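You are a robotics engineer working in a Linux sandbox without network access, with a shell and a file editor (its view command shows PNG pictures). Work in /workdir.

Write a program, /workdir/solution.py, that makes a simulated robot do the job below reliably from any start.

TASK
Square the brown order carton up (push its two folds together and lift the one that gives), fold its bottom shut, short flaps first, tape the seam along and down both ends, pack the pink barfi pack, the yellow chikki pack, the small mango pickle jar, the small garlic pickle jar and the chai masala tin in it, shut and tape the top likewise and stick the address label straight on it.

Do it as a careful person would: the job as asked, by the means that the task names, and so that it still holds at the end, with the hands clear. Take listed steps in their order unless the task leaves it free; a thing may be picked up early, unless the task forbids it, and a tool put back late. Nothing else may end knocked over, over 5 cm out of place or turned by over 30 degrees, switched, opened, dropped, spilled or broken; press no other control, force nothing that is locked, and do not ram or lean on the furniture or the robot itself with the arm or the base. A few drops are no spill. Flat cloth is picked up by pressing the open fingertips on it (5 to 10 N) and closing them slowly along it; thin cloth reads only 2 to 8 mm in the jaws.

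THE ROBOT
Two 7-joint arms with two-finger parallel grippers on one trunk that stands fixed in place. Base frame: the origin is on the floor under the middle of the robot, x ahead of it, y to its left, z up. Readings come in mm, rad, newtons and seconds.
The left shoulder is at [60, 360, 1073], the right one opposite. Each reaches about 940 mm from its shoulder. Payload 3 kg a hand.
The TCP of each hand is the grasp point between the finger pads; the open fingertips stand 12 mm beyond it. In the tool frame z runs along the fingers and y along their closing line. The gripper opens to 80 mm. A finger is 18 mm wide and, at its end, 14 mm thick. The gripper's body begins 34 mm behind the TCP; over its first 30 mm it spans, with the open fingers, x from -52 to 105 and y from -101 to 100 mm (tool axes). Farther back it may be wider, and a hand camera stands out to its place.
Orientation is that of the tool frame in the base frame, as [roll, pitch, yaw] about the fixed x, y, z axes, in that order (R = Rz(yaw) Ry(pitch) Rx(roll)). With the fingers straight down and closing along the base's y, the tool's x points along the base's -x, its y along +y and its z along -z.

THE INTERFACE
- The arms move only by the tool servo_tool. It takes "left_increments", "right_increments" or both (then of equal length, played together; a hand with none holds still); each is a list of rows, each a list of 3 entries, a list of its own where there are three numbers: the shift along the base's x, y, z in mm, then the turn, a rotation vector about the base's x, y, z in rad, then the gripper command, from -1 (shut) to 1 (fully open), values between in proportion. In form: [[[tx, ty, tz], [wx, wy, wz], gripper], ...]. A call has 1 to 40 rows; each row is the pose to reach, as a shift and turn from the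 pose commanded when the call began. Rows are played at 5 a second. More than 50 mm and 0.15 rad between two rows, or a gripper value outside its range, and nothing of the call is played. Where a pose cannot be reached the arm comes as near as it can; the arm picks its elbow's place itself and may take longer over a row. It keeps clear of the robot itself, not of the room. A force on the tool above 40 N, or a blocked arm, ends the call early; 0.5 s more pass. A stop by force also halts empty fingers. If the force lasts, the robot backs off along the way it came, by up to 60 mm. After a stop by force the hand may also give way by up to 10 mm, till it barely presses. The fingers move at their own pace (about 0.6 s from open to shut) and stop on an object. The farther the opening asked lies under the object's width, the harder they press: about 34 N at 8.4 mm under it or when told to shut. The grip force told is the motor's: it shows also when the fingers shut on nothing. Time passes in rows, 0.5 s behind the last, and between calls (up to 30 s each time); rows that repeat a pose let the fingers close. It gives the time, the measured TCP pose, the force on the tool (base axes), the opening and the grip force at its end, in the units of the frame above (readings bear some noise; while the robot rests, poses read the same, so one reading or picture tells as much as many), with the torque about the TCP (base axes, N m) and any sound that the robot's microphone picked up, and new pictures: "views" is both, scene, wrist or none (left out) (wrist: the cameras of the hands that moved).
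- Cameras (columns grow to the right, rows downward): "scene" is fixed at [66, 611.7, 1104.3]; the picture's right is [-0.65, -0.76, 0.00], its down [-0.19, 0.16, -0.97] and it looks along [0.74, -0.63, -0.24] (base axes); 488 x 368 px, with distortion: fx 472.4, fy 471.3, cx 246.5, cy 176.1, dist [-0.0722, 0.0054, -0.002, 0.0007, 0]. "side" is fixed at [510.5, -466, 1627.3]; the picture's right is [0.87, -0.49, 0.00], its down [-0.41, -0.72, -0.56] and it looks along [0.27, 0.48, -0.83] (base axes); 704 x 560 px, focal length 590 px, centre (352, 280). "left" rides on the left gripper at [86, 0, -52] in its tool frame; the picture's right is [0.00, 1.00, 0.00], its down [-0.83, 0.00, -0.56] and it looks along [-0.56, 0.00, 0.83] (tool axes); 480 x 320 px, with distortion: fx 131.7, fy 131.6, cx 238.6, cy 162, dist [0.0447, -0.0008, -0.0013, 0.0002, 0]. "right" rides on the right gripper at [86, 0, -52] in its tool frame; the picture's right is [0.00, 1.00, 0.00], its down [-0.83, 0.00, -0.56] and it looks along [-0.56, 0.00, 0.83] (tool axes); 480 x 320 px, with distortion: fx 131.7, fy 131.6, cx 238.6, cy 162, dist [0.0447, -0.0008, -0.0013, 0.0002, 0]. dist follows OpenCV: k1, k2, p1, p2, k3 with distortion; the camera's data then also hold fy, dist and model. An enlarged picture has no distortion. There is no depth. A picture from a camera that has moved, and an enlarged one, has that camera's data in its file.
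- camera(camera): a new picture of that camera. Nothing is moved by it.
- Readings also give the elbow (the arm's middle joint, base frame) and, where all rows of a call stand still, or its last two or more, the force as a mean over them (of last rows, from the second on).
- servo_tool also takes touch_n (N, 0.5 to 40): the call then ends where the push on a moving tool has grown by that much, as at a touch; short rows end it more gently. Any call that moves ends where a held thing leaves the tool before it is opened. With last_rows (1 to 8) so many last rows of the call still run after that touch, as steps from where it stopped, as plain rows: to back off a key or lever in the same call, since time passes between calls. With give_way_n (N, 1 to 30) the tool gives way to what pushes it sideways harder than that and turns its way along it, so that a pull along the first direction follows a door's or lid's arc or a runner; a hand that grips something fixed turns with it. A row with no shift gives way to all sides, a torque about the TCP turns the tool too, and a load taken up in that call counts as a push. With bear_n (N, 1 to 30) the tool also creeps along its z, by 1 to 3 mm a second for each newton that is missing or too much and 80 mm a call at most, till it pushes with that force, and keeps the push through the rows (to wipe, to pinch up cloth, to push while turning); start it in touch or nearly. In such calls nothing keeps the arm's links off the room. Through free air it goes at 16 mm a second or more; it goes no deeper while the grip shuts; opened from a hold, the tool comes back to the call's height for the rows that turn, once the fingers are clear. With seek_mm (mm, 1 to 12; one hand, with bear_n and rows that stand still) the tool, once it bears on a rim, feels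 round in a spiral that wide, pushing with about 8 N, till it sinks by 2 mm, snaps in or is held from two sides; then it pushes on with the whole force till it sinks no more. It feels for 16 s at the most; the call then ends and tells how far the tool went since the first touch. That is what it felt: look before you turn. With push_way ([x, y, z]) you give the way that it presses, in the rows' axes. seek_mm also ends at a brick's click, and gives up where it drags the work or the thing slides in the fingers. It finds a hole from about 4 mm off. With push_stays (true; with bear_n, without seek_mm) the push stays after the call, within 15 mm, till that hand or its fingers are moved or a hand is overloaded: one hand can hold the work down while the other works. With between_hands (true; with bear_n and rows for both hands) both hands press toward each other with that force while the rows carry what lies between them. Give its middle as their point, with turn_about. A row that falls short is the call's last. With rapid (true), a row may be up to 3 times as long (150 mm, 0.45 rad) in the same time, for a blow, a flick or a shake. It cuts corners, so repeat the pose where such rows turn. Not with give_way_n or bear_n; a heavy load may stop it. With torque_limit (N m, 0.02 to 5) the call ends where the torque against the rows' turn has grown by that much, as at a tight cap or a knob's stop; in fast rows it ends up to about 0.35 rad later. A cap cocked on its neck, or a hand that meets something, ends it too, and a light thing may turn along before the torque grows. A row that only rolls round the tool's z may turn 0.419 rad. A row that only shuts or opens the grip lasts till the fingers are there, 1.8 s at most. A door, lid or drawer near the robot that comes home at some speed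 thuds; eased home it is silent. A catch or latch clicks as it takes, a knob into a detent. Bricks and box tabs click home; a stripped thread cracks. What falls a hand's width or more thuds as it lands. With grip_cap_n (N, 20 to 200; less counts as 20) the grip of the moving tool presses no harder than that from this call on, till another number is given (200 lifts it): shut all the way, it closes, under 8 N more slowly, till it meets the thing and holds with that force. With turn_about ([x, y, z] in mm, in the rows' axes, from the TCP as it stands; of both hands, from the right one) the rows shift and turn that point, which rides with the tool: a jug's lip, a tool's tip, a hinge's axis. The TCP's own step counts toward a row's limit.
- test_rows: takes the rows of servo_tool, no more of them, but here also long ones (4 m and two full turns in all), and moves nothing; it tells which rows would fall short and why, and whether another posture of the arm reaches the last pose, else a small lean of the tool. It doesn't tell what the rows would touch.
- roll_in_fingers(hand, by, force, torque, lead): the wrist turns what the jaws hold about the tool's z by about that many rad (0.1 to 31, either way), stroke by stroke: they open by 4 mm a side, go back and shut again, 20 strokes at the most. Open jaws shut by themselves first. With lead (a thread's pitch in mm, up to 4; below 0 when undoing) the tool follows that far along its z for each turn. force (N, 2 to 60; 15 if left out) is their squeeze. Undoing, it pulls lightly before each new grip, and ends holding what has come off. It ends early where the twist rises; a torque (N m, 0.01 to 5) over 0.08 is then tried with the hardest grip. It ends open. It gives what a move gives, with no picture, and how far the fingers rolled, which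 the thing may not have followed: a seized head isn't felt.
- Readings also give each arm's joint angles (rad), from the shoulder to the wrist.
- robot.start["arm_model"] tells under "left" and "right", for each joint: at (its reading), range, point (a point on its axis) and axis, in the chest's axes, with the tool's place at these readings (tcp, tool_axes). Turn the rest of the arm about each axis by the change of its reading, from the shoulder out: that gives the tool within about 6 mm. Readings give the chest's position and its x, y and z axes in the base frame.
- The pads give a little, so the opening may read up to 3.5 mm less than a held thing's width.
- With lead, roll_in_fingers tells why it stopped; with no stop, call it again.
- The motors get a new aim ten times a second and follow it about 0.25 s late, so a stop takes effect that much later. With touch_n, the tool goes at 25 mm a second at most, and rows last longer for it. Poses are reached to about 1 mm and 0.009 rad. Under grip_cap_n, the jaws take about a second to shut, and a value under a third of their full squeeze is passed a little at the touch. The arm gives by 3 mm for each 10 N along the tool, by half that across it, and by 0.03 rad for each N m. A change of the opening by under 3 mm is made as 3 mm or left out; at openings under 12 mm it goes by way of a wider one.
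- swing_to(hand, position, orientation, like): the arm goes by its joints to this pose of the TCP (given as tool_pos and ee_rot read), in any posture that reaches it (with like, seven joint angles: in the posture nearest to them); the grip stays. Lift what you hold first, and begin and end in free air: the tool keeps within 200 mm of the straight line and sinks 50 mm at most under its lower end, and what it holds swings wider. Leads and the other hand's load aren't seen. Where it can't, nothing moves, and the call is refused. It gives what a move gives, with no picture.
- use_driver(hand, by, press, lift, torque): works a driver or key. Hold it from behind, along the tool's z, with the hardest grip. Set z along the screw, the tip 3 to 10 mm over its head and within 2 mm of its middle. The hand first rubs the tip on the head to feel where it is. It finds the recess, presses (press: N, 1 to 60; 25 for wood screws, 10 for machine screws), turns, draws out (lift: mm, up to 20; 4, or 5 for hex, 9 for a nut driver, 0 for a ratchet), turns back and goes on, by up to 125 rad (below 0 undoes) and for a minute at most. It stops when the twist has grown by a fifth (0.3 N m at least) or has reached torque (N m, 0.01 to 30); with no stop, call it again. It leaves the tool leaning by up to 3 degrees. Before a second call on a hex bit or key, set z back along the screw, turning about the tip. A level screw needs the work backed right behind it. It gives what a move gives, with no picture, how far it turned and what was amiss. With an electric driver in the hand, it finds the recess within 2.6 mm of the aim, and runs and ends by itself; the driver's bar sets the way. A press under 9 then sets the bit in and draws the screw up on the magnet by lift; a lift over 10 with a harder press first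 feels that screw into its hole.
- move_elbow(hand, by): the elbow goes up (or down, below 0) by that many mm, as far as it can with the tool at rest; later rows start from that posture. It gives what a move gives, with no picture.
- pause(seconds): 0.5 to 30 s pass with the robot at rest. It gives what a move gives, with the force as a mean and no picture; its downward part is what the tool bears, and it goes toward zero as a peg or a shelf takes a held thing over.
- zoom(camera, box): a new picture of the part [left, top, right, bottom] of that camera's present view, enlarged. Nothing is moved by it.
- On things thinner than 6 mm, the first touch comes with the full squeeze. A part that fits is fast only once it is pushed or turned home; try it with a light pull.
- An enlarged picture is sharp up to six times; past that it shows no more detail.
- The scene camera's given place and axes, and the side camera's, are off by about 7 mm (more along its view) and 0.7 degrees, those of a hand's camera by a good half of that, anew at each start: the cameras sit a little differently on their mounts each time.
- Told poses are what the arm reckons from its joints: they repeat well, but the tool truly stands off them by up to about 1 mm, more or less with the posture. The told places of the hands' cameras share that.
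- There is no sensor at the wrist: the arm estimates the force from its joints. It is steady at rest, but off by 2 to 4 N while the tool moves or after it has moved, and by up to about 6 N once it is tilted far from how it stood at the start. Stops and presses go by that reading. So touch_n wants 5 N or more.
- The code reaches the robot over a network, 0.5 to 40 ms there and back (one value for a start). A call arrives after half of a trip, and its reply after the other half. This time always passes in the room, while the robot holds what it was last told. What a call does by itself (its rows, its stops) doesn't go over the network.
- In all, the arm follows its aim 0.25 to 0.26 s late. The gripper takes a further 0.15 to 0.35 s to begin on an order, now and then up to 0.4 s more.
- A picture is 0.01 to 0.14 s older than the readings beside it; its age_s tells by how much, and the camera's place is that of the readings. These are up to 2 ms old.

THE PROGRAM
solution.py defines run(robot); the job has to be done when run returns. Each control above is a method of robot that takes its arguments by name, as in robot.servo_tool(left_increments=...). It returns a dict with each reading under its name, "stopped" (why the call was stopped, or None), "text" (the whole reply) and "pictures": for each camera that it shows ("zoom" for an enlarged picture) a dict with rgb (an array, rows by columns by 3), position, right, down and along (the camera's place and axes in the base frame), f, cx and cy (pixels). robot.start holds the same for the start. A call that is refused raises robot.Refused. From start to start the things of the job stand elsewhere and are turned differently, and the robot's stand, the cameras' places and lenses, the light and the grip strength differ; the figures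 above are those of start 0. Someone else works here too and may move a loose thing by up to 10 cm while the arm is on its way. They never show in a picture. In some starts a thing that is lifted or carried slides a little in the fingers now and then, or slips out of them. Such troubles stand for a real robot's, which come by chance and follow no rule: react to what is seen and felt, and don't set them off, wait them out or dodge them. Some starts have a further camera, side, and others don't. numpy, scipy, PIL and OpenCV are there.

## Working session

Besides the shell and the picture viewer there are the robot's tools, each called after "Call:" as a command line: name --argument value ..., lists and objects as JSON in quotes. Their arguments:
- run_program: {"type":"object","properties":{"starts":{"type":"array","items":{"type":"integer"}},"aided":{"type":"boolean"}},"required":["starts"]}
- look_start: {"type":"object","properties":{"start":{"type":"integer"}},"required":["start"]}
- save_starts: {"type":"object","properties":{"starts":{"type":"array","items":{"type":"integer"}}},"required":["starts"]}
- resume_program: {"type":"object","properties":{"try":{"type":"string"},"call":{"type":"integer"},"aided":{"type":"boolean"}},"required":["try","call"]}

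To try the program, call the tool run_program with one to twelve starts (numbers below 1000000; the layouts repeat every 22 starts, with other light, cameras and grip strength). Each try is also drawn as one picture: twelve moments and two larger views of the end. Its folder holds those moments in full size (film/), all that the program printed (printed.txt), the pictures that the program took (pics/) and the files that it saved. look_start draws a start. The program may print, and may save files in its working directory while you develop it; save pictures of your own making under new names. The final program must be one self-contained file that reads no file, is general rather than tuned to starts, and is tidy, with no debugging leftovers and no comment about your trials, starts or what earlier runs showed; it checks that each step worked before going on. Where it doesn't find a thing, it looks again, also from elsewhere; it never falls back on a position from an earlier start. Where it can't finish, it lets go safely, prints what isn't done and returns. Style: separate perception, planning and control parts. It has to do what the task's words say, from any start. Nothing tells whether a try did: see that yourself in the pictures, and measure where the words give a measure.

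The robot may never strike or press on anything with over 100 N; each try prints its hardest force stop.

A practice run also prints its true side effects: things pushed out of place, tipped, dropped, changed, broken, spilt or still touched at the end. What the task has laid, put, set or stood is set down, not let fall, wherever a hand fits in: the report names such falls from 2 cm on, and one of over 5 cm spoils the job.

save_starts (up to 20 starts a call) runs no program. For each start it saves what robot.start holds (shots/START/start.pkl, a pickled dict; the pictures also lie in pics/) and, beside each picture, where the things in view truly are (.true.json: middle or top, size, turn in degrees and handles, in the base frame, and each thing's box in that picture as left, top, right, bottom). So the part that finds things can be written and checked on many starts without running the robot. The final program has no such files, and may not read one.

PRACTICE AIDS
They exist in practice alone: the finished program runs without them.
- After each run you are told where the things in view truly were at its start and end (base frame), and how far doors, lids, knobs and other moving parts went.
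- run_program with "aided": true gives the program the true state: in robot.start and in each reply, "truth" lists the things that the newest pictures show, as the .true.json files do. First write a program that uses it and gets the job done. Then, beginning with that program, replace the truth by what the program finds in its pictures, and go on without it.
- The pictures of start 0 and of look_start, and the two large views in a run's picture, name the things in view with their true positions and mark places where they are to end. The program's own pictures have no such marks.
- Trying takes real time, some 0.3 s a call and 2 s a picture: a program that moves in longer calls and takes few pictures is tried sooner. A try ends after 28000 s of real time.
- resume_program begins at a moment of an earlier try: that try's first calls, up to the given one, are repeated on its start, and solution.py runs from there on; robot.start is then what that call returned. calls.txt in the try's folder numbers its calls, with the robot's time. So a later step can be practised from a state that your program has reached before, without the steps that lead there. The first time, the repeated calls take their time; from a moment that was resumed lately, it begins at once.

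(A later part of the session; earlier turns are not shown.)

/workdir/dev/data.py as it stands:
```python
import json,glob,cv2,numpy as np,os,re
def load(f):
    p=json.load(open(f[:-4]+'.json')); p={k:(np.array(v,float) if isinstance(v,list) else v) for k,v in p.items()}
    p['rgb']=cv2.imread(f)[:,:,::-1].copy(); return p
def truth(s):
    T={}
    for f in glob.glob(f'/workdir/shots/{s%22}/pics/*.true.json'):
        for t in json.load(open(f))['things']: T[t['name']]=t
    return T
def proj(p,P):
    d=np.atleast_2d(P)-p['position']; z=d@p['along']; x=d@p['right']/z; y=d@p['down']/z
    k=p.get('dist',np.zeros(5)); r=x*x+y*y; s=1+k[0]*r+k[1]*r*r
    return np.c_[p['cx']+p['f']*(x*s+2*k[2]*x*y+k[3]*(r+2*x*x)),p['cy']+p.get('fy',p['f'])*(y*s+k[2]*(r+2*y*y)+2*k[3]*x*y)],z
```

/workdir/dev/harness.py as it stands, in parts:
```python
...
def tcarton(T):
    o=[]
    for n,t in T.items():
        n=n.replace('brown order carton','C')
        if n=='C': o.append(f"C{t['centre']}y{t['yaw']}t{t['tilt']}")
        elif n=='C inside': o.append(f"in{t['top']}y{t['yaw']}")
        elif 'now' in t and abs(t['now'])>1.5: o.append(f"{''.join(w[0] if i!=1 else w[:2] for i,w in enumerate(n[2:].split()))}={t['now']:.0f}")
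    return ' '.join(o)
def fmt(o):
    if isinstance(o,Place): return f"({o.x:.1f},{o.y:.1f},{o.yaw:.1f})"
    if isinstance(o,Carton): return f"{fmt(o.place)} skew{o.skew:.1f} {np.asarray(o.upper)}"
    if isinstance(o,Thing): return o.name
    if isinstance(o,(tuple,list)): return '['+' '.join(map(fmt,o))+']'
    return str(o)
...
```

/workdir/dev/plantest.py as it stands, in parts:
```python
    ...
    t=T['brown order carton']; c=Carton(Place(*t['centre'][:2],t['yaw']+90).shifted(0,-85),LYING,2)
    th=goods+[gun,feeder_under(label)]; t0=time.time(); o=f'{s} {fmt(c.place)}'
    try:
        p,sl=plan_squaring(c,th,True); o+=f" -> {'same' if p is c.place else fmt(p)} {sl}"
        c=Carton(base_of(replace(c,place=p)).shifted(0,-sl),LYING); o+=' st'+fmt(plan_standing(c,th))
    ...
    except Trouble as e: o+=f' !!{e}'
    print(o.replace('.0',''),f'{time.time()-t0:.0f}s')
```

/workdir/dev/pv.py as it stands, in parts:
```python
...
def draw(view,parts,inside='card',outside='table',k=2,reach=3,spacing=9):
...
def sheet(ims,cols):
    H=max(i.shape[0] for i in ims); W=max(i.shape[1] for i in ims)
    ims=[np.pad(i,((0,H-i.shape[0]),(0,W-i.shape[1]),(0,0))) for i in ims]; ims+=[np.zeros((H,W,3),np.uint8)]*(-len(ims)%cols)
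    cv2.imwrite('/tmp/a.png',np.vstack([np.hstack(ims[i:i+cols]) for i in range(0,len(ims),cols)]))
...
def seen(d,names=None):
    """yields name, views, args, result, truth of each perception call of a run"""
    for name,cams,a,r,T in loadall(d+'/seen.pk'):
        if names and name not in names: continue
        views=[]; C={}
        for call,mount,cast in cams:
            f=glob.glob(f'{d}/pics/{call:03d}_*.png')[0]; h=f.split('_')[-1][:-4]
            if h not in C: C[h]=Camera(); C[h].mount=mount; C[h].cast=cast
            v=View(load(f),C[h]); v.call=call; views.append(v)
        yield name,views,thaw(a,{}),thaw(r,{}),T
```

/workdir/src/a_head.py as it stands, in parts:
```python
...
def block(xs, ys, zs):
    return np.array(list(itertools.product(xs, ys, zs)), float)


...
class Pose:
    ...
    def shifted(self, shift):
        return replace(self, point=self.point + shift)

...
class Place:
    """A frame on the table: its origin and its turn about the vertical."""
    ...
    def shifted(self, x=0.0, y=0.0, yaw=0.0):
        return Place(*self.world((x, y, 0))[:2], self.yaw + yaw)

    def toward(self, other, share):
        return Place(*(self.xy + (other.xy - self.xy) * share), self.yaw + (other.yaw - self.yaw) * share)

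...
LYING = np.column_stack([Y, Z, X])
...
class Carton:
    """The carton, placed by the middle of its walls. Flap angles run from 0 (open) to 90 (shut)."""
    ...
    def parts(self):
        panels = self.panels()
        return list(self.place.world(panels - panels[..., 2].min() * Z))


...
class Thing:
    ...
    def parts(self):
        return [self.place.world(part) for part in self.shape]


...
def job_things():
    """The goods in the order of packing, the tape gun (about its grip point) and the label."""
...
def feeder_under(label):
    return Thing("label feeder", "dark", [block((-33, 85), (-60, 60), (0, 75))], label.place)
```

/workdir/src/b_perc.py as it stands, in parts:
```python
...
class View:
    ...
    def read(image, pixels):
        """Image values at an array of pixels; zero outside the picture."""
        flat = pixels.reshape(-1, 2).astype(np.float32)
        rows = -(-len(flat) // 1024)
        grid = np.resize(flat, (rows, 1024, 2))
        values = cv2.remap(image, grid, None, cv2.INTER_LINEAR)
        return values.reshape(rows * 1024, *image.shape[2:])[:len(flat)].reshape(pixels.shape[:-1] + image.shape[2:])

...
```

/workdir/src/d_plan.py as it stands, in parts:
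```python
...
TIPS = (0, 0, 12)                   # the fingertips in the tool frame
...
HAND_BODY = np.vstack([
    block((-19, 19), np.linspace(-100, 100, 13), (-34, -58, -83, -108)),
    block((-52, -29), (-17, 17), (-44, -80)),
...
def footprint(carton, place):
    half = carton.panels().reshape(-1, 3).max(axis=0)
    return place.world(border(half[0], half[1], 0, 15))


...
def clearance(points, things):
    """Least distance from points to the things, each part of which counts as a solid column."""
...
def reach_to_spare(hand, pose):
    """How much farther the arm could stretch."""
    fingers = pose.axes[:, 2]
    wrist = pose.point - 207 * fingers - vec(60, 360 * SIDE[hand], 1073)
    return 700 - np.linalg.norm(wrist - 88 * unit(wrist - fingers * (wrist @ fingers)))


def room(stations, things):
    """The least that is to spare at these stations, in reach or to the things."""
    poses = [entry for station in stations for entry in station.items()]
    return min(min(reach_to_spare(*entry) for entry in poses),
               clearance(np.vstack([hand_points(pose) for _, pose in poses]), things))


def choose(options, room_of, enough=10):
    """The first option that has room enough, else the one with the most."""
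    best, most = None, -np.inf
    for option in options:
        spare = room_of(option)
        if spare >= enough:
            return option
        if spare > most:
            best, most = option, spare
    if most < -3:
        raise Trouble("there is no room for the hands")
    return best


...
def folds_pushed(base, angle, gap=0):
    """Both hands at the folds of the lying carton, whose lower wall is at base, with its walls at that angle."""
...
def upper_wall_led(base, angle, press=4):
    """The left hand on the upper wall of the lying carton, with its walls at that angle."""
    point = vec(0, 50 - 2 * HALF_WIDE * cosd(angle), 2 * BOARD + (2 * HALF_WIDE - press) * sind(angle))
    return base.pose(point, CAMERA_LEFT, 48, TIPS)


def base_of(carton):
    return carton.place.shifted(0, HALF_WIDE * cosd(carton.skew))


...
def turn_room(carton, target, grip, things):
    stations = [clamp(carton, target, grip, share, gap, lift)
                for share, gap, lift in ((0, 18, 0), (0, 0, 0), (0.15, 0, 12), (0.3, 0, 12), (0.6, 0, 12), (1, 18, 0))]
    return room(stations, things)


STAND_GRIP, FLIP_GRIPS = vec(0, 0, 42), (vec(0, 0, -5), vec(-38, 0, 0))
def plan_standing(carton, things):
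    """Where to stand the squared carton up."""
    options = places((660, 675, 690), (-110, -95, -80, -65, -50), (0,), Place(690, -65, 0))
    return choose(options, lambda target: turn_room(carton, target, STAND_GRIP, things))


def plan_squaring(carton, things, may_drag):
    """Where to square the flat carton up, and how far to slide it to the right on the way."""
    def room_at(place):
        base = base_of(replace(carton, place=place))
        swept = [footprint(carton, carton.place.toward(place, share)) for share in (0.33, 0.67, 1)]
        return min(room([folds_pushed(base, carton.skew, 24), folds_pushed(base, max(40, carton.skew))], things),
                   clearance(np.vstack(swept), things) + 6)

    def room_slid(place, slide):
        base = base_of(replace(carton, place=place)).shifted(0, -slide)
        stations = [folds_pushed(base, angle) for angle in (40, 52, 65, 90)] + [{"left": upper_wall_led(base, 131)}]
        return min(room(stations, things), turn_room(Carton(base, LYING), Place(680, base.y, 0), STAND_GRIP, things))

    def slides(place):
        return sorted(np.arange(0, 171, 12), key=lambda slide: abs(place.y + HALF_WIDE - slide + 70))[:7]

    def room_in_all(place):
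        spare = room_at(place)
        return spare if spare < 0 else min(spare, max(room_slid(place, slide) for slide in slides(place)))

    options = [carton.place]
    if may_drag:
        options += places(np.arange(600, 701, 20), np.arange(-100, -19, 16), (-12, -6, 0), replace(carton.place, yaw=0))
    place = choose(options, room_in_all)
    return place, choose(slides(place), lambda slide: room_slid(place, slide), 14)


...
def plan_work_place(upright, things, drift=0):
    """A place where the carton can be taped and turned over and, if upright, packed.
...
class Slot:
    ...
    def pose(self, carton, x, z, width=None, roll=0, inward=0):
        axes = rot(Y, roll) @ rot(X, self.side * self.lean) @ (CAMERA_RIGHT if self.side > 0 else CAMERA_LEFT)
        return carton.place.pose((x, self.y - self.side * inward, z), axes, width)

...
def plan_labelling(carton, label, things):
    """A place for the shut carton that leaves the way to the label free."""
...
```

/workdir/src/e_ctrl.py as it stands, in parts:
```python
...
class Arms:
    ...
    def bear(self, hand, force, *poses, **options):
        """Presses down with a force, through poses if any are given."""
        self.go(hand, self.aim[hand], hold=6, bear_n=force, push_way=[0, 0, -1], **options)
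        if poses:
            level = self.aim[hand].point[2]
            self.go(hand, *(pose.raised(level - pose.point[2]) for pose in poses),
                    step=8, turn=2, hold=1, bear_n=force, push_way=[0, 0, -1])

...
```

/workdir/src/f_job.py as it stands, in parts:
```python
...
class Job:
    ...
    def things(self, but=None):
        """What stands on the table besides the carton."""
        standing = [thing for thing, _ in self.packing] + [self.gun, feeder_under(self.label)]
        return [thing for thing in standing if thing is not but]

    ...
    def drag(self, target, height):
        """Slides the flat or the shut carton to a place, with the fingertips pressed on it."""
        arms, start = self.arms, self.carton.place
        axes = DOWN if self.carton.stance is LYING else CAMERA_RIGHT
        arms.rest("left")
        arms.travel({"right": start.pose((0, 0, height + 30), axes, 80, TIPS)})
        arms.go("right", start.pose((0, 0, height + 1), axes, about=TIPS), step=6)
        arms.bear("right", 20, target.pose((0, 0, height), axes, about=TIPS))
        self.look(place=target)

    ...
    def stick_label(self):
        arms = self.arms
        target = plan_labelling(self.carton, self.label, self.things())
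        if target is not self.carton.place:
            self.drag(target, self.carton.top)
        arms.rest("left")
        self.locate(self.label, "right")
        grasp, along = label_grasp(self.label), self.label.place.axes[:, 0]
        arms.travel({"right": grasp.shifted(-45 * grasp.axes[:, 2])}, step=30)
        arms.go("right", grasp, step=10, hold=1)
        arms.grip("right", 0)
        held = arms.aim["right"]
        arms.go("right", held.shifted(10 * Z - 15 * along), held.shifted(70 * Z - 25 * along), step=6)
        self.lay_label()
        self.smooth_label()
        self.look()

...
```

Call:
run_program --starts '[0,2]' --aided true

```text
start 0: the program ran to its end; ended at 305 s after 111 calls; force stops 0; side effects: none; picture: runs/063_start0/film.png
truly, at the start (base frame, mm): brown order carton middle [666.0, 41.0, 742.0], turned -91.0 degrees; pink barfi pack middle [820.0, 323.0, 758.0], turned 4.0 degrees; brown order carton inside top [622.0, 42.0, 828.0], turned -91.0 degrees; yellow chikki pack middle [874.0, 240.0, 755.0], turned 12.0 degrees; small mango pickle jar middle [638.0, 236.0, 761.0], turned -77.0 degrees; small garlic pickle jar middle [715.0, 328.0, 761.0], turned -95.0 degrees; chai masala tin middle [759.0, 214.0, 761.0], turned -94.0 degrees; address label middle [885.0, -272.0, 815.0], turned -120.0 degrees; brown order carton back bottom flap middle [569.0, -127.0, 752.0], turned to 0.0 degrees (shut 90.0, open 0.0); brown order carton right bottom flap middle [572.0, -162.0, 745.0], turned to -0.0 degrees (shut 90.0, open 0.0); brown order carton back wall middle [663.0, -129.0, 752.0], turned to 178.0 degrees (shut 90.0, open 0.0); brown order carton front bottom flap middle [573.0, 43.0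, 742.0], turned to 0.0 degrees (shut 90.0, open 0.0); brown order carton right wall middle [662.0, -164.0, 745.0], turned to 2.0 degrees (shut 90.0, open 0.0); brown order carton left bottom flap middle [577.0, 78.0, 749.0], turned to 0.0 degrees (shut 90.0, open 0.0); brown order carton left wall middle [667.0, 76.0, 749.0], turned to 2.0 degrees (shut 90.0, open 0.0); brown order carton back top flap middle [757.0, -131.0, 752.0], turned to 0.0 degrees (shut 90.0, open 0.0)
truly, at the end (base frame, mm): brown order carton middle [656.0, -142.0, 876.0], turned -21.0 degrees; pink barfi pack middle [820.0, 323.0, 758.0], turned 4.0 degrees; brown order carton inside top [686.0, -61.0, 921.0], turned -21.0 degrees; yellow chikki pack middle [874.0, 240.0, 755.0], turned 12.0 degrees; small mango pickle jar middle [638.0, 236.0, 761.0], turned -77.0 degrees; small garlic pickle jar middle [715.0, 328.0, 761.0], turned -95.0 degrees; chai masala tin middle [759.0, 214.0, 761.0], turned -94.0 degrees; address label middle [885.0, -272.0, 815.0], turned -120.0 degrees; brown order carton front bottom flap middle [667.0, -111.0, 954.0], turned to 51.4 degrees (shut 90.0, open 0.0); brown order carton back bottom flap middle [706.0, -11.0, 955.0], turned to 49.3 degrees (shut 90.0, open 0.0); brown order carton left bottom flap middle [613.0, -34.0, 925.0], turned to 87.7 degrees (shut 90.0, open 0.0); brown order carton right bottom flap middle [760.0, -88.0, 925.0], turned to 87.6 degrees (shut 90.0, open 0.0); brown order carton back wall middle [718.0, 20.0, 876.0], turned to 90.5 degrees (shut 90.0, open 0.0); brown order carton left wall middle [573.0, -18.0, 876.0], turned to 89.5 degrees (shut 90.0, open 0.0); brown order carton right wall middle [801.0, -104.0,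 876.0], turned to 89.5 degrees (shut 90.0, open 0.0); brown order carton front top flap middle [656.0, -142.0, 783.0], turned to 0.9 degrees (shut 90.0, open 0.0)
truly, parts that move: brown order carton back bottom flap turns from 90 (shut) to 0 (open) degrees: 0 at the start, 0 to 88.5 on the way, 49.3 at the end; brown order carton right bottom flap turns from 90 (shut) to 0 (open) degrees: -0 at the start, -0 to 116 on the way, 87.6 at the end; brown order carton back wall turns from 90 (shut) to 0 (open) degrees: 178 at the start, 47.3 to 178 on the way, 90.5 at the end; brown order carton front bottom flap turns from 90 (shut) to 0 (open) degrees: 0 at the start, 0 to 88.3 on the way, 51.4 at the end; brown order carton right wall turns from 90 (shut) to 0 (open) degrees: 2 at the start, 2 to 132.7 on the way, 89.5 at the end; brown order carton left bottom flap turns from 90 (shut) to 0 (open) degrees: 0 at the start, 0 to 116.3 on the way, 87.7 at the end; brown order carton left wall turns from 90 (shut) to 0 (open) degrees: 2 at the start, 2 to 132.7 on the way, 89.5 at the end; brown order carton back top flap turns from 90 (shut) to 0 (open) degrees: 0 at the start, -1.4 to 3.4 on the way, 0.9 at the end

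start 2: the program ran to its end; ended at 49 s after 29 calls; force stops 1, the hardest at 40 N; side effects: none; picture: runs/063_start2/film.png
truly, at the start (base frame, mm): brown order carton middle [708.0, 62.0, 742.0], turned -93.0 degrees; pink barfi pack middle [826.0, 364.0, 758.0], turned 16.0 degrees; brown order carton inside top [663.0, 65.0, 828.0], turned -93.0 degrees; yellow chikki pack middle [858.0, 217.0, 755.0], turned -12.0 degrees; small mango pickle jar middle [622.0, 236.0, 761.0], turned -106.0 degrees; small garlic pickle jar middle [623.0, 368.0, 761.0], turned -58.0 degrees; chai masala tin middle [757.0, 238.0, 761.0], turned -115.0 degrees; address label middle [748.0, -311.0, 815.0], turned -86.0 degrees; brown order carton right wall middle [697.0, -143.0, 745.0], turned to 2.0 degrees (shut 90.0, open 0.0); brown order carton back wall middle [699.0, -107.0, 752.0], turned to 178.0 degrees (shut 90.0, open 0.0); brown order carton right bottom flap middle [607.0, -138.0, 745.0], turned to -0.0 degrees (shut 90.0, open 0.0); brown order carton back bottom flap middle [605.0, -103.0, 752.0], turned to 0.0 degrees (shut 90.0, open 0.0); label feeder middle [774.0, -309.0, 777.0], turned -86.0 degrees; brown order carton back top flap middle [793.0, -112.0, 752.0], turned to 0.0 degrees (shut 90.0, open 0.0); brown order carton left bottom flap middle [620.0, 102.0, 749.0], turned to 0.0 degrees (shut 90.0, open 0.0); brown order carton front bottom flap middle [614.0, 67.0, 742.0], turned to 0.0 degrees (shut 90.0, open 0.0)
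truly, at the end (base frame, mm): brown order carton middle [677.0, 63.0, 742.0], turned -101.0 degrees; pink barfi pack middle [826.0, 364.0, 758.0], turned 16.0 degrees; brown order carton inside top [633.0, 72.0, 828.0], turned -101.0 degrees; yellow chikki pack middle [858.0, 217.0, 755.0], turned -12.0 degrees; small mango pickle jar middle [622.0, 236.0, 761.0], turned -106.0 degrees; small garlic pickle jar middle [623.0, 368.0, 761.0], turned -58.0 degrees; chai masala tin middle [757.0, 238.0, 761.0], turned -115.0 degrees; address label middle [748.0, -311.0, 815.0], turned -86.0 degrees; brown order carton left wall middle [684.0, 98.0, 749.0], turned to 2.0 degrees (shut 90.0, open 0.0); brown order carton right wall middle [638.0, -138.0, 745.0], turned to 2.0 degrees (shut 90.0, open 0.0); brown order carton left top flap middle [772.0, 81.0, 749.0], turned to 0.0 degrees (shut 90.0, open 0.0); brown order carton right bottom flap middle [550.0, -121.0, 745.0], turned to 0.0 degrees (shut 90.0, open 0.0); brown order carton right top flap middle [727.0, -155.0, 745.0], turned to -0.0 degrees (shut 90.0, open 0.0); brown order carton back wall middle [645.0, -104.0, 752.0], turned to 178.0 degrees (shut 90.0, open 0.0); brown order carton left bottom flap middle [596.0, 115.0, 749.0], turned to 0.0 degrees (shut 90.0, open 0.0); brown order carton back bottom flap middle [553.0, -86.0, 752.0], turned to 0.0 degrees (shut 90.0, open 0.0)
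truly, parts that move: brown order carton right wall turns from 90 (shut) to 0 (open) degrees: 2 at the start, 2 to 2 on the way, 2 at the end; brown order carton back wall turns from 90 (shut) to 0 (open) degrees: 178 at the start, 178 to 178 on the way, 178 at the end; brown order carton right bottom flap turns from 90 (shut) to 0 (open) degrees: -0 at the start, -0 to -0 on the way, 0 at the end; brown order carton back bottom flap turns from 90 (shut) to 0 (open) degrees: 0 at the start, 0 to 0 on the way, 0 at the end; brown order carton back top flap turns from 90 (shut) to 0 (open) degrees: 0 at the start, 0 to 0 on the way, 0 at the end; brown order carton left bottom flap turns from 90 (shut) to 0 (open) degrees: 0 at the start, 0 to 0 on the way, 0 at the end; brown order carton front bottom flap turns from 90 (shut) to 0 (open) degrees: 0 at the start, 0 to 0.1 on the way, 0.1 at the end; brown order carton left wall turns from 90 (shut) to 0 (open) degrees: 2 at the start, 2 to 2 on the way, 2 at the end
TROUBLE square the carton up 29 stopped in row 4 (right hand): the force on the tool passed its limit at 40 N (the readings are from after the stop); the commanded pose is now the measured one
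```

```bash
cd /workdir; grep -v '^#' runs/063_start0/log.txt | cut -c1-230; echo; tail -16 runs/063_start2/log.txt | cut -c1-230
```

```text
== 0 find the things #0 t0
  calibrate  -> (665.2,-45.4,-1.0) skew2.0 [0. 0. 0. 0.] | C[666.0, 41.0, 742.0]y-91.0t0 in[622.0, 42.0, 828.0]y-91.0 bwa=178 rwa=2 lwa=2 | pics [11, 12, 14, 15] 1.7s
  find_thing mango pickle jar -> (637.6,234.0,-0.0) | [638.0, 236.0, 761.0]y-77.0t0 | pics [11, 12, 14, 15] 0.1s
  find_thing chai masala tin -> (759.4,212.7,0.0) | [759.0, 214.0, 761.0]y-94.0t0 | pics [11, 12, 14, 15] 0.2s
  find_thing barfi pack -> (820.2,320.4,3.9) | [820.0, 323.0, 758.0]y4.0t0 | pics [11, 12, 14, 15] 0.6s
  find_thing chikki pack -> (874.0,238.0,11.8) | [874.0, 240.0, 755.0]y12.0t0 | pics [11, 12, 14, 15] 0.6s
  find_thing garlic pickle jar -> (715.3,325.8,0.0) | [715.0, 328.0, 761.0]y-95.0t0 | pics [11, 12, 14, 15] 0.1s
  find_thing tape gun -> (812.7,-484.9,4.6) | [859.0, -463.0, 769.0]y5.0t0 | pics [11, 12, 14, 15] 0.3s
  find_thing address label -> (883.6,-272.4,-30.1) | [885.0, -272.0, 815.0]y-120.0t0 | pics [11, 12, 14, 15] 0.3s
  plan_packing -> [[chai masala tin Slot(x=-17, side=-1, lean=0)] [garlic pickle jar Slot(x=-17, side=1, lean=0)] [barfi pack Slot(x=17, side=-1, lean=0)] [chikki pack Slot(x=0, side=1, lean=0)] [mango pickle jar Slot(x=0, side=-1
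== 1 square the carton up #15 t19
  plan_squaring -> [(660.0,-68.0,0.0) 96] 0.3s
  find_carton  -> (660.6,-65.4,-0.0) skew1.7 [ 0.9 -0.5  0.  -1.4] | C[660.0, 21.0, 742.0]y-90.0t0 in[616.0, 21.0, 828.0]y-90.0 bwa=178 lwa=2 rwa=2 | pics [25, 26] 0.4s
  plan_squaring -> [(660.6,-65.4,-0.0) 108] 0.1s
  find_carton  -> (661.2,-95.4,0.0) skew88.9 [ 1.7  1.   0.8 -0.8] | C[661.0, -94.0, 742.0]y-90.0t0 in[616.0, -94.0, 828.0]y-90.0 bwa=91 rwa=89 lwa=89 | pics [44, 45] 0.4s
== 2 stand it on its top #45 t116
  plan_standing -> (690.0,-65.0,0.0) 0.0s
  find_carton  -> (688.1,-68.0,-90.0) skew89.5 [ 2.4 -0.9 -0.9  1.2] | C[602.0, -65.0, 876.0]y-90.0t90 in[689.0, -64.0, 921.0]y-90.0 rwa=89 lwa=89 bwa=91 | pics [54, 55] 0.6s
== 3 fold the bottom's short flaps #55 t141
  find_carton  -> (688.3,-78.6,-90.6) skew91.6 [40.5  0.6  1.8 -0. ] | C[600.0, -76.0, 876.0]y-90.0t90 in[687.0, -76.0, 921.0]y-90.0 rbof=70 rwa=88 lwa=88 bwa=92 | pics [64, 65] 0.6s
  find_carton  -> (690.7,-68.5,-89.5) skew93.0 [65.9  0.6 70.8 -0.4] | C[603.0, -65.0, 876.0]y-89.0t90 in[690.0, -65.0, 921.0]y-89.0 lbof=70 rbof=70 rwa=88 lwa=88 bwa=92 | pics [74, 75] 0.5s
== 4 turn it to the work place #75 t222
  plan_work_place -> (690.0,-62.0,-20.0) 0.0s
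  find_carton  -> (689.9,-63.0,-20.8) skew91.4 [65.5 -0.1 65.  -0.2] | C[657.0, -143.0, 876.0]y-20.0t90 in[687.0, -61.0, 921.0]y-20.0 lbof=70 rbof=70 bwa=92 lwa=88 rwa=88 | pics [85, 86] 0.4s
== 5 fold the bottom's long flaps #86 t241
  find_carton  -> (688.2,-61.9,-21.1) skew90.9 [82.7 47.2 85.8 -0.4] | C[655.0, -142.0, 876.0]y-20.0t90 in[686.0, -61.0, 921.0]y-20.0 bbof=51 lbof=86 rbof=89 bwa=92 lwa=88 rwa=88 | pics [99, 100] 0.4s
  find_carton  -> (686.4,-61.8,-21.5) skew89.8 [87.6 46.4 84.9 49.3] | C[656.0, -142.0, 876.0]y-21.0t90 in[686.0, -61.0, 921.0]y-21.0 fbof=51 bbof=49 lbof=88 rbof=88 bwa=90 lwa=90 rwa=90 | pics [110, 111] 0.6s
== end #111 t305

#16 t24 travel>lift l[ 600.3    0.2 1060.3] F[-2.2  0.  -0.8] w80.0 
#17 t28 rest>travel l[ 520.2  299.6 1080.1] F[-2.3  0.6  1.4] w80.0 
#18 t28 travel>lift r[ 790.  -330.2 1059.9] F[0.4 0.2 0.5] w80.0 
#19 t32 drag>travel r[703.4 -21.5 789.5] F[0.9 0.1 1.2] w80.0 
#20 t34 square_up>drag r[703.3 -21.6 765.4] F[-2.  -1.3 10.9] w80.0 
#21 t36 drag>bear r[704.2 -21.3 765.1] F[-3.7 -3.4 19.4] w80.0 
#22 t37 drag>bear r[664.9 -18.9 765.1] F[ 8.7 -1.2 20.3] w80.0 
#23 t40 travel>lift l[ 519.7  300.1 1079.8] F[-1.5 -0.3  0.8] w80.0 r[ 658.4  -19.9 1046.6] F[-0.4 -1.2  0.1] w80.0 
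#24 t44 look>travel l[ 627.9  108.5 1047.9] F[-2.2  0.6 -0.1] w80.0 r[ 680.7 -149.  1047.3] F[ 0.7 -0.7  0.9] w80.0 
  find_carton  -> (660.4,-20.0,-11.0) skew2.0 [0.5 0.1 0.  0. ] | C[677.0, 63.0, 742.0]y-101.0t0 in[633.0, 72.0, 828.0]y-101.0 bwa=178 lwa=2 rwa=2 | pics [25, 26] 0.3s
  plan_squaring -> [(660.4,-20.0,-11.0) 132] 0.1s
#27 t45 travel>lift l[ 627.7  108.5 1059.6] F[-2.1 -0.9 -0.4] w80.0 r[ 680.9 -149.1 1060.3] F[ 0.3 -0.9  0.4] w80.0 
#28 t48 square_up>travel l[703.5 198.6 814.2] F[-1.8  0.2  0.7] w48.0 r[ 618.3 -240.1  813.8] F[ 0.3 -0.3 -0.2] w48.0 
#29 t50 g>square_up l[703.9 198.9 776.8] F[-0.6  0.7 -1.1] w48.0 r[ 618.6 -239.8  776.8] F[ 2.  -0.3  0.4] w48.0 stopped in row 4 (right hand): the force on the tool passed its limit at 40 N (the readings are from after the stop);
!! stopped in row 4 (right hand): the force on the tool passed its limit at 40 N (the readings are from after the stop); the commanded pose is now the measured one
== end #29 t50
```

```bash
cd /workdir; head -32 runs/063_start2/log.txt | grep -v '^#' | cut -c1-200; python3 - <<'P'
import sys; sys.path.insert(0,'dev')
from data import *
for s in (2,4,7,8,10,11,12,16):
    T=truth(s)
    if 'label feeder' in T: print(s,T['label feeder'],T['address label']['centre'])
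P
```

```text
== 0 find the things #0 t0
  calibrate  -> (703.0,-21.7,-2.8) skew2.0 [0. 0. 0. 0.] | C[708.0, 62.0, 742.0]y-93.0t0 in[663.0, 65.0, 828.0]y-93.0 bwa=178 rwa=2 lwa=2 | pics [11, 12, 14, 15] 1.6s
  find_thing mango pickle jar -> (620.8,236.1,0.0) | [622.0, 236.0, 761.0]y-106.0t0 | pics [11, 12, 14, 15] 0.1s
  find_thing chai masala tin -> (756.6,238.5,0.0) | [757.0, 238.0, 761.0]y-115.0t0 | pics [11, 12, 14, 15] 0.2s
  find_thing barfi pack -> (825.3,364.3,15.9) | [826.0, 364.0, 758.0]y16.0t0 | pics [11, 12, 14, 15] 0.6s
  find_thing chikki pack -> (857.5,218.0,-11.7) | [858.0, 217.0, 755.0]y-12.0t0 | pics [11, 12, 14, 15] 0.6s
  find_thing garlic pickle jar -> (621.3,368.2,-0.0) | [623.0, 368.0, 761.0]y-58.0t0 | pics [11, 12, 14, 15] 0.1s
  find_thing tape gun -> (718.4,-478.7,-2.9) | [766.0, -464.0, 769.0]y-3.0t0 | pics [11, 12, 14, 15] 0.3s
  find_thing address label -> (748.4,-309.3,4.3) | [748.0, -311.0, 815.0]y-86.0t0 | pics [11, 12, 14, 15] 0.3s
  plan_packing -> [[chai masala tin Slot(x=-17, side=-1, lean=0)] [garlic pickle jar Slot(x=-17, side=1, lean=0)] [barfi pack Slot(x=17, side=-1, lean=0)] [chikki pack Slot(x=0, side=1, lean=0)] [mang
== 1 square the carton up #15 t19
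  plan_squaring -> [(660.0,-20.0,-12.0) 132] 0.5s
  find_carton  -> (660.4,-20.0,-11.0) skew2.0 [0.5 0.1 0.  0. ] | C[677.0, 63.0, 742.0]y-101.0t0 in[633.0, 72.0, 828.0]y-101.0 bwa=178 lwa=2 rwa=2 | pics [25, 26] 0.3s
  plan_squaring -> [(660.4,-20.0,-11.0) 132] 0.1s
!! stopped in row 4 (right hand): the force on the tool passed its limit at 40 N (the readings are from after the stop); the commanded pose is now the measured one
2 {'name': 'label feeder', 'centre': [774.0, -309.0, 777.0], 'size': [120.0, 118.0, 75.0], 'yaw': -86.0, 'tilt': 0, 'foot_top_z': [740.0, 815.0], 'box': [-20, 176, 70, 225]} [748.0, -311.0, 815.0]
4 {'name': 'label feeder', 'centre': [858.0, -307.0, 777.0], 'size': [120.0, 118.0, 75.0], 'yaw': -89.0, 'tilt': 0, 'foot_top_z': [740.0, 815.0], 'box': [28, 199, 112, 240]} [832.0, -308.0, 815.0]
7 {'name': 'label feeder', 'centre': [858.0, -317.0, 777.0], 'size': [120.0, 118.0, 75.0], 'yaw': -83.0, 'tilt': 0, 'foot_top_z': [740.0, 815.0], 'box': [5, 193, 94, 235]} [833.0, -321.0, 815.0]
8 {'name': 'label feeder', 'centre': [924.0, -212.0, 777.0], 'size': [120.0, 118.0, 75.0], 'yaw': -106.0, 'tilt': 0, 'foot_top_z': [740.0, 815.0], 'box': [92, 206, 143, 242]} [899.0, -205.0, 815.0]
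10 {'name': 'label feeder', 'centre': [798.0, -303.0, 777.0], 'size': [120.0, 118.0, 75.0], 'yaw': -88.0, 'tilt': 0, 'foot_top_z': [740.0, 815.0], 'box': [-20, 166, 61, 213]} [772.0, -304.0, 815.0]
11 {'name': 'label feeder', 'centre': [825.0, -323.0, 777.0], 'size': [120.0, 118.0, 75.0], 'yaw': -89.0, 'tilt': 0, 'foot_top_z': [740.0, 815.0], 'box': [-21, 194, 80, 242]} [799.0, -324.0, 815.0]
16 {'name': 'label feeder', 'centre': [789.0, -309.0, 777.0], 'size': [120.0, 118.0, 75.0], 'yaw': -87.0, 'tilt': 0, 'foot_top_z': [740.0, 815.0], 'box': [-20, 164, 57, 213]} [763.0, -310.0, 815.0]
```

View /workdir/runs/063_start2/film.png

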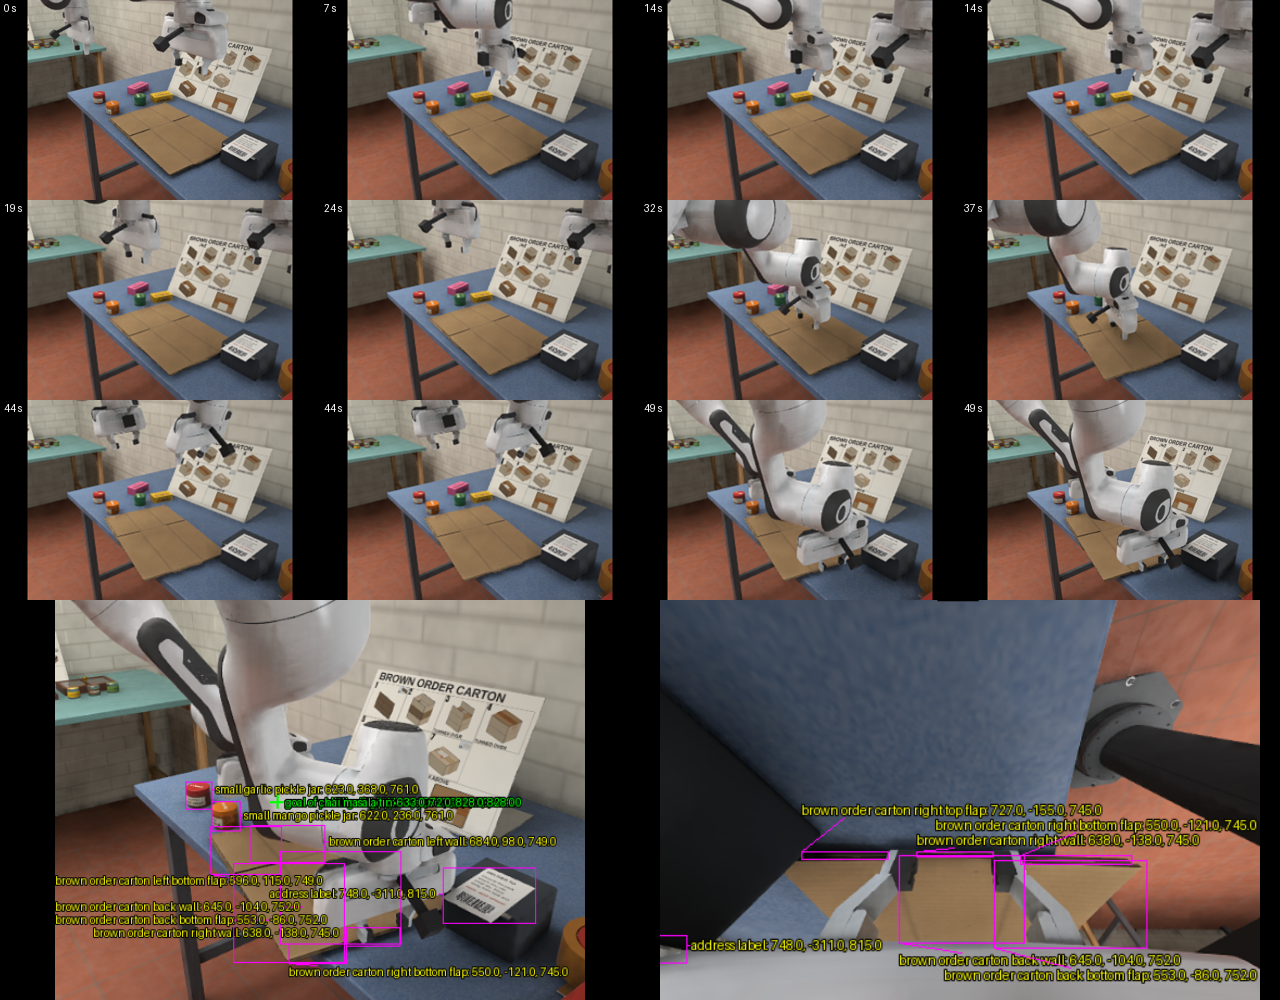

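```bash
cd /workdir/dev; cat > t7.py <<'P'
from pv import *
s=2; T=truth(s); goods,gun,label=job_things()
for g in goods:
    t=[t for n,t in T.items() if g.name in n][0]; g.place=Place(*t['centre'][:2],0 if g.is_round else t['yaw'])
t=T['address label']; label.place=Place(*t['centre'][:2],t['yaw']+90); gun.place=Place(718,-479,-3)
t=T['brown order carton']; c=Carton(Place(*t['centre'][:2],t['yaw']+90).shifted(0,-85),LYING,2)
th=goods+[gun,feeder_under(label)]
for p in (Place(600,-36,-6),Place(600,-52,-6),Place(620,-52,-12),Place(600,-52,0)):
    base=base_of(replace(c,place=p))
    print(fmt(p),[round(room([folds_pushed(base,a,g)],th)) for a,g in((2,24),(40,0))],[round(clearance(footprint(c,c.place.toward(p,k)),th)) for k in(0,.33,.67,1)])
    for sl in(96,120,144):
        b=base.shifted(0,-sl)
        print('   ',sl,[round(room([folds_pushed(b,a)],th)) for a in(40,52,65,90)],round(room([{'left':upper_wall_led(b,131)}],th)),round(turn_room(Carton(b,LYING),Place(680,b.y,0),STAND_GRIP,th)))
P
python3 t7.py
```

```text
(600.0,-36.0,-6.0) [5, 13] [10, 7, 3, -1]
    96 [28, 20, 13, 4] 89 4
    120 [41, 29, 21, 10] 100 9
    144 [62, 53, 45, 19] 100 9
(600.0,-52.0,-6.0) [21, 22] [10, 1, -8, -2]
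    96 [41, 28, 13, 4] 100 9
    120 [54, 45, 37, 19] 100 9
    144 [78, 69, 61, 32] 100 9
(620.0,-52.0,-12.0) [14, 22] [10, -3, -15, 1]
    96 [41, 35, 30, 19] 97 9
    120 [61, 53, 46, 27] 100 9
    144 [82, 73, 66, 43] 100 9
(600.0,-52.0,0.0) [11, 22] [10, 5, 0, -5]
    96 [41, 28, 13, 4] 100 9
    120 [54, 45, 37, 19] 100 9
    144 [77, 69, 61, 32] 100 9
```

```bash
cd /workdir/src; python3 - <<'P'
s=open('d_plan.py').read()
s=s.replace('''    block((-19, 19), np.linspace(-100, 100, 13), (-34, -58, -83, -108)),''','''    block((-19, 0, 19), np.linspace(-100, 100, 15), (-34, -58, -83, -108)),''')
s=s.replace('''    return min(min(reach_to_spare(*entry) for entry in poses),''','''    return min(min(reach_to_spare(*entry) for entry in poses) + 5,''')
s=s.replace('''def plan_squaring(carton, things, may_drag):
    """Where to square the flat carton up, and how far to slide it to the right on the way."""
    def room_at(place):
        base = base_of(replace(carton, place=place))
        swept = [footprint(carton, carton.place.toward(place, share)) for share in (0.33, 0.67, 1)]
        return min(room([folds_pushed(base, carton.skew, 24), folds_pushed(base, max(40, carton.skew))], things),
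                   clearance(np.vstack(swept), things) + 6)
''','''def drag_way(start, target):
    """First along x, then to the side."""
    return [replace(start, x=target.x), target]


def plan_squaring(carton, things, may_drag):
    """Where to square the flat carton up, and how far to slide it to the right on the way."""
    def room_at(place):
        base = base_of(replace(carton, place=place))
        corner, _ = drag_way(carton.place, place)
        swept = [footprint(carton, between) for between in (corner, corner.toward(place, 0.5), place)]
        return min(room([folds_pushed(base, carton.skew, 24), folds_pushed(base, max(40, carton.skew))], things),
                   clearance(np.vstack(swept), [thing for thing in things if thing.colour != "white"]) + 6)
''')
s=s.replace("np.arange(600, 701, 20), np.arange(-100, -19, 16), (-12, -6, 0)","np.arange(592, 701, 18), np.arange(-100, -19, 16), (-12, -6, 0)")
s=s.replace("    if most < -3:","    if most < 0:")
open('d_plan.py','w').write(s)
s=open('f_job.py').read()
s=s.replace('''[self.gun, feeder_under(self.label)]''','''[self.gun, self.label, feeder_under(self.label)]''')
s=s.replace('''arms.bear("right", 20, target.pose((0, 0, height), axes, about=TIPS))''','''arms.bear("right", 20, *(place.pose((0, 0, height), axes, about=TIPS) for place in drag_way(start, target)))''')
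s=s.replace("plan_labelling(self.carton, self.label, self.things())","plan_labelling(self.carton, self.label, self.things(but=self.label))")
open('f_job.py','w').write(s)
P
cd ../dev; sed -i 's/th=goods+\[gun,feeder_under(label)\]/th=goods+[gun,label,feeder_under(label)]/' plantest.py t7.py
cat > t8.py <<'P'
from pv import *
_c=choose
def choose(options,room_of,enough=10):
    o=_c(options,room_of,enough); R.append(round(room_of(o))); return o
for s in range(20):
    T=truth(s); goods,gun,label=job_things()
    if 'brown order carton' not in T: continue
    for g in goods:
        t=[t for n,t in T.items() if g.name in n][0]; g.place=Place(*t['centre'][:2],0 if g.is_round else t['yaw'])
    t=T['address label']; label.place=Place(*t['centre'][:2],t['yaw']+90); gun.place=Place(720,-470,0)
    t=T['brown order carton']; c=Carton(Place(*t['centre'][:2],t['yaw']+90).shifted(0,-85),LYING,2)
    th=goods+[gun,label,feeder_under(label)]; t0=time.time(); o=f'{s} {fmt(c.place)}'; R=[]
    try:
        p,sl=plan_squaring(c,th,True); o+=f" -> {'same' if p is c.place else fmt(p)} {sl}"
        c=Carton(base_of(replace(c,place=p)).shifted(0,-sl),LYING); o+=' st'+fmt(plan_standing(c,th))
        o+=' w'+fmt(plan_work_place(False,th,20)); w=plan_work_place(True,th); o+=fmt(w)
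    except Trouble as e: o+=f' !!{e}'
    print(o.replace('.0',''),R,f'{time.time()-t0:.0f}s')
P
python3 t8.py
```

```text
0 (664.5,-44,-1) -> (664,-68,0) 96 st(690,-65,0) w(690,-62,-20)(665,-62,-24) [] 1s
1 (722,-52.9,2) -> same 108 st(690,-65,0) w(690,-62,-20)(665,-54,-20) [] 0s
2 (703.6,-22.9,-3) -> (592,-52,-12) 108 st(690,-65,0) w(690,-62,-20)(660,-62,-24) [] 2s
3 (715.4,-72.5,-14) -> same 84 st(690,-65,0) w(690,-62,-20)(660,-62,-24) [] 0s
4 (713.6,-70.7,-16) -> (682,-68,-12) 84 st(690,-65,0) w(690,-62,-20)(655,-54,-20) [] 1s
5 (726.4,-22.9,3) -> (700,-52,0) 108 st(690,-65,0) w(690,-62,-20)(660,-62,-24) [] 1s
6 (696.9,-67.8,4) -> (700,-100,-6) 84 st(690,-65,0) w(690,-62,-20)(665,-62,-24) [] 1s
7 (710.6,-36.4,-7) -> (682,-52,-12) 108 st(690,-65,0) w(690,-62,-20)(665,-54,-20) [] 1s
8 (691.1,-29.5,-6) -> (700,-52,0) 108 st(690,-65,0) w(690,-62,-20)(665,-54,-20) [] 0s
9 (723.1,-62.8,-4) -> same 96 st(690,-65,0) w(690,-62,-20)(665,-62,-24) [] 1s
10 (740.4,-37.9,3) -> (610,-68,-12) 96 st(690,-65,0) w(690,-62,-20)(665,-62,-24) [] 2s
11 (693,-37.9,-2) -> (646,-52,-12) 72 st(675,-50,0) w(690,-62,-20)(665,-62,-24) [] 2s
12 (689.1,-34.8,-4) -> (682,-36,0) 120 st(690,-65,0) w(690,-62,-20)(665,-54,-20) [] 0s
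13 (701.1,-60.5,-6) -> same 96 st(690,-65,0) w(690,-62,-20)(665,-54,-20) [] 0s
14 (662.6,-44.7,-5) -> (664,-52,-6) 108 st(690,-65,0) w(690,-62,-20)(655,-70,-24) [] 1s
16 (697.9,-24.3,17) -> (628,-36,-12) 120 st(690,-65,0) w(690,-62,-20)(665,-54,-20) [] 2s
17 (669.5,-52,1) -> same 120 st(690,-65,0) w(690,-62,-20)(660,-70,-24) [] 1s
18 (712.1,-35.5,-6) -> (700,-52,0) 120 st(690,-65,0) w(690,-62,-20)(660,-62,-24) [] 0s
19 (713.8,-53.2,8) -> (664,-52,-6) 120 st(690,-65,0) w(690,-62,-20)(665,-62,-24) [] 1s
```

```bash
cd /workdir/dev; cat > v1.py <<'P'
from pv import *
import sys
d=glob.glob(f'/workdir/runs/{sys.argv[1]}*')[0]; want=[int(x) for x in sys.argv[2].split(',')]; ims=[]
for name,views,a,r,T in seen(d,['find_carton']):
    if views[0].call in want:
        print(fmt(r),tcarton(T))
        for v in views: ims.append(draw(v,(r or a[0]).parts(),'card','not card',k=2)[:440,130:830])
sheet(ims,2)
P
python3 v1.py 063_start0 54,64,110
```

```text
Traceback (most recent call last):
  File "/workdir/dev/v1.py", line 4, in <module>
    for name,views,a,r,T in seen(d,['find_carton']):
                            ~~~~^^^^^^^^^^^^^^^^^^^
  File "/workdir/dev/pv.py", line 33, in seen
    f=glob.glob(f'{d}/pics/{call:03d}_*.png')[0]; h=f.split('_')[-1][:-4]
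      ~~~~~~~~~~~~~~~~~~~~~~~~~~~~~~~~~~~~~~~^^^
IndexError: list index out of range
```

View /tmp/a.png

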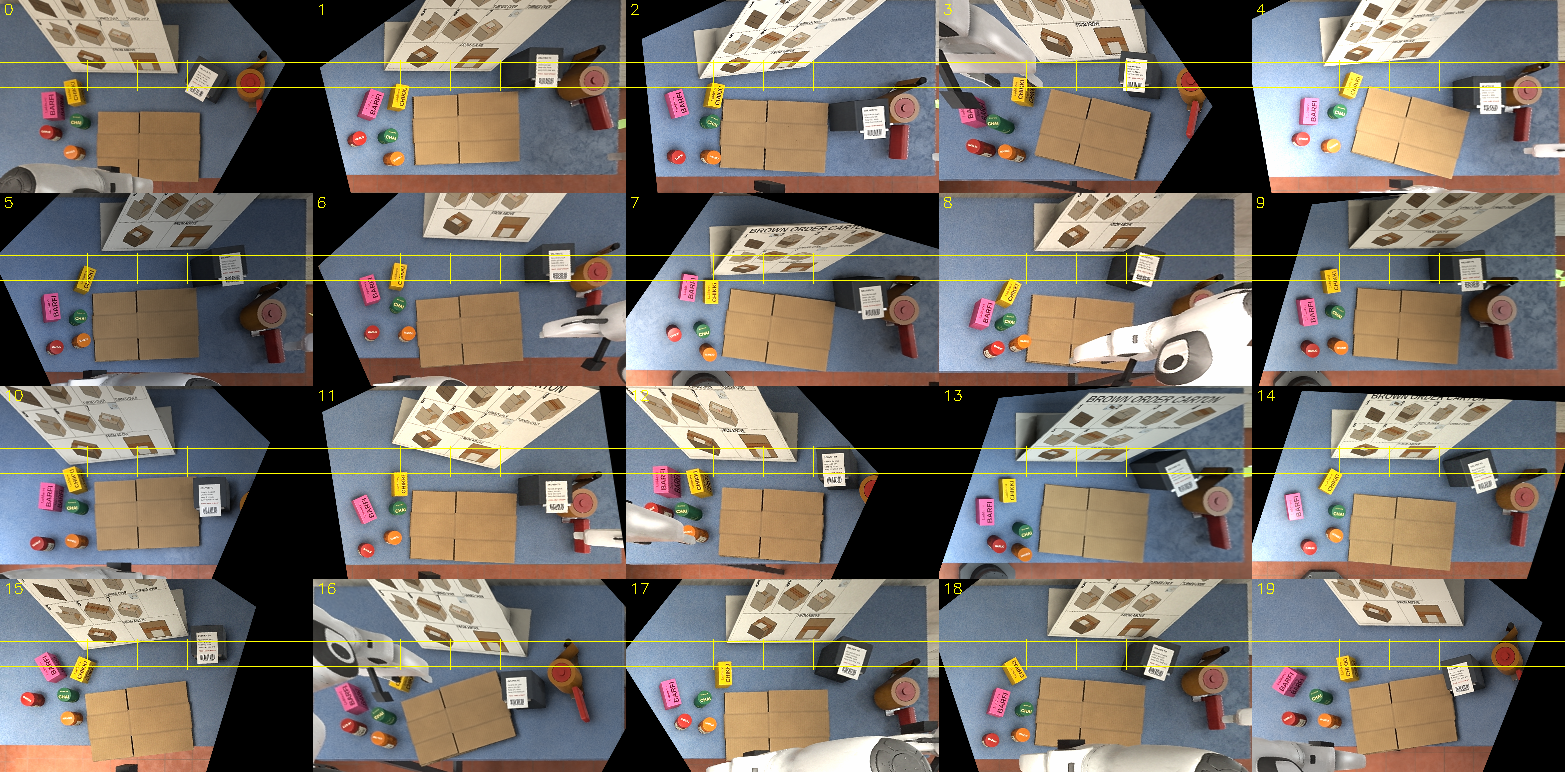

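```bash
cd /workdir; ls runs/063_start0/pics | grep png | tr '\n' ' '; echo; grep -n camera runs/063_start0/calls.txt | tr '\n' ';' | cut -c1-600
```

```text
000_left.png 000_right.png 000_scene.png 000_side.png 002_left.png 003_right.png 006_left.png 007_right.png 009_left.png 010_right.png 013_left.png 014_right.png 017_left.png 018_right.png 031_left.png 032_right.png 058_left.png 059_right.png 071_left.png 072_right.png 083_left.png 084_right.png 096_left.png 097_right.png 109_left.png 110_right.png 125_left.png 126_right.png 138_left.png 139_right.png 
2:2 1.6 s camera;3:3 1.6 s camera;5:5 7.0 s camera;6:6 7.0 s camera;8:8 10.0 s camera;9:9 10.0 s camera;11:11 13.4 s camera;12:12 13.4 s camera;14:14 19.0 s camera;15:15 19.0 s camera;25:25 42.4 s camera;26:26 42.4 s camera;44:44 115.9 s camera;45:45 115.9 s camera;54:54 141.0 s camera;55:55 141.1 s camera;64:64 181.9 s camera;65:65 182.0 s camera;74:74 221.6 s camera;75:75 221.6 s camera;85:85 241.3 s camera;86:86 241.3 s camera;99:99 277.1 s camera;100:100 277.1 s camera;110:110 304.6 s camera;111:111 304.6 s camera;
```

```bash
cd /workdir/dev; python3 - <<'P'
s=open('pv.py').read()
s=s.replace('''    for name,cams,a,r,T in loadall''','''    calls=[int(l.split()[0]) for l in open(d+'/calls.txt') if l.split()[-1] in('camera','zoom')]
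    files=sorted((f for f in glob.glob(d+'/pics/*.png') if not f.split('/')[-1].startswith('000')),key=lambda f:int(f.split('/')[-1].split('_')[0]))
    F=dict(zip(calls[::-1],files[::-1]))
    for name,cams,a,r,T in loadall''')
s=s.replace("f=glob.glob(f'{d}/pics/{call:03d}_*.png')[0];","f=F[call];")
open('pv.py','w').write(s)
P
python3 v1.py 063_start0 54,64,110
```

```text
(688.1,-68.0,-90.0) skew89.5 [ 2.4 -0.9 -0.9  1.2] C[602.0, -65.0, 876.0]y-90.0t90 in[689.0, -64.0, 921.0]y-90.0 rwa=89 lwa=89 bwa=91
(688.3,-78.6,-90.6) skew91.6 [40.5  0.6  1.8 -0. ] C[600.0, -76.0, 876.0]y-90.0t90 in[687.0, -76.0, 921.0]y-90.0 rbof=70 rwa=88 lwa=88 bwa=92
(686.4,-61.8,-21.5) skew89.8 [87.6 46.4 84.9 49.3] C[656.0, -142.0, 876.0]y-21.0t90 in[686.0, -61.0, 921.0]y-21.0 fbof=51 bbof=49 lbof=88 rbof=88 bwa=90 lwa=90 rwa=90
```

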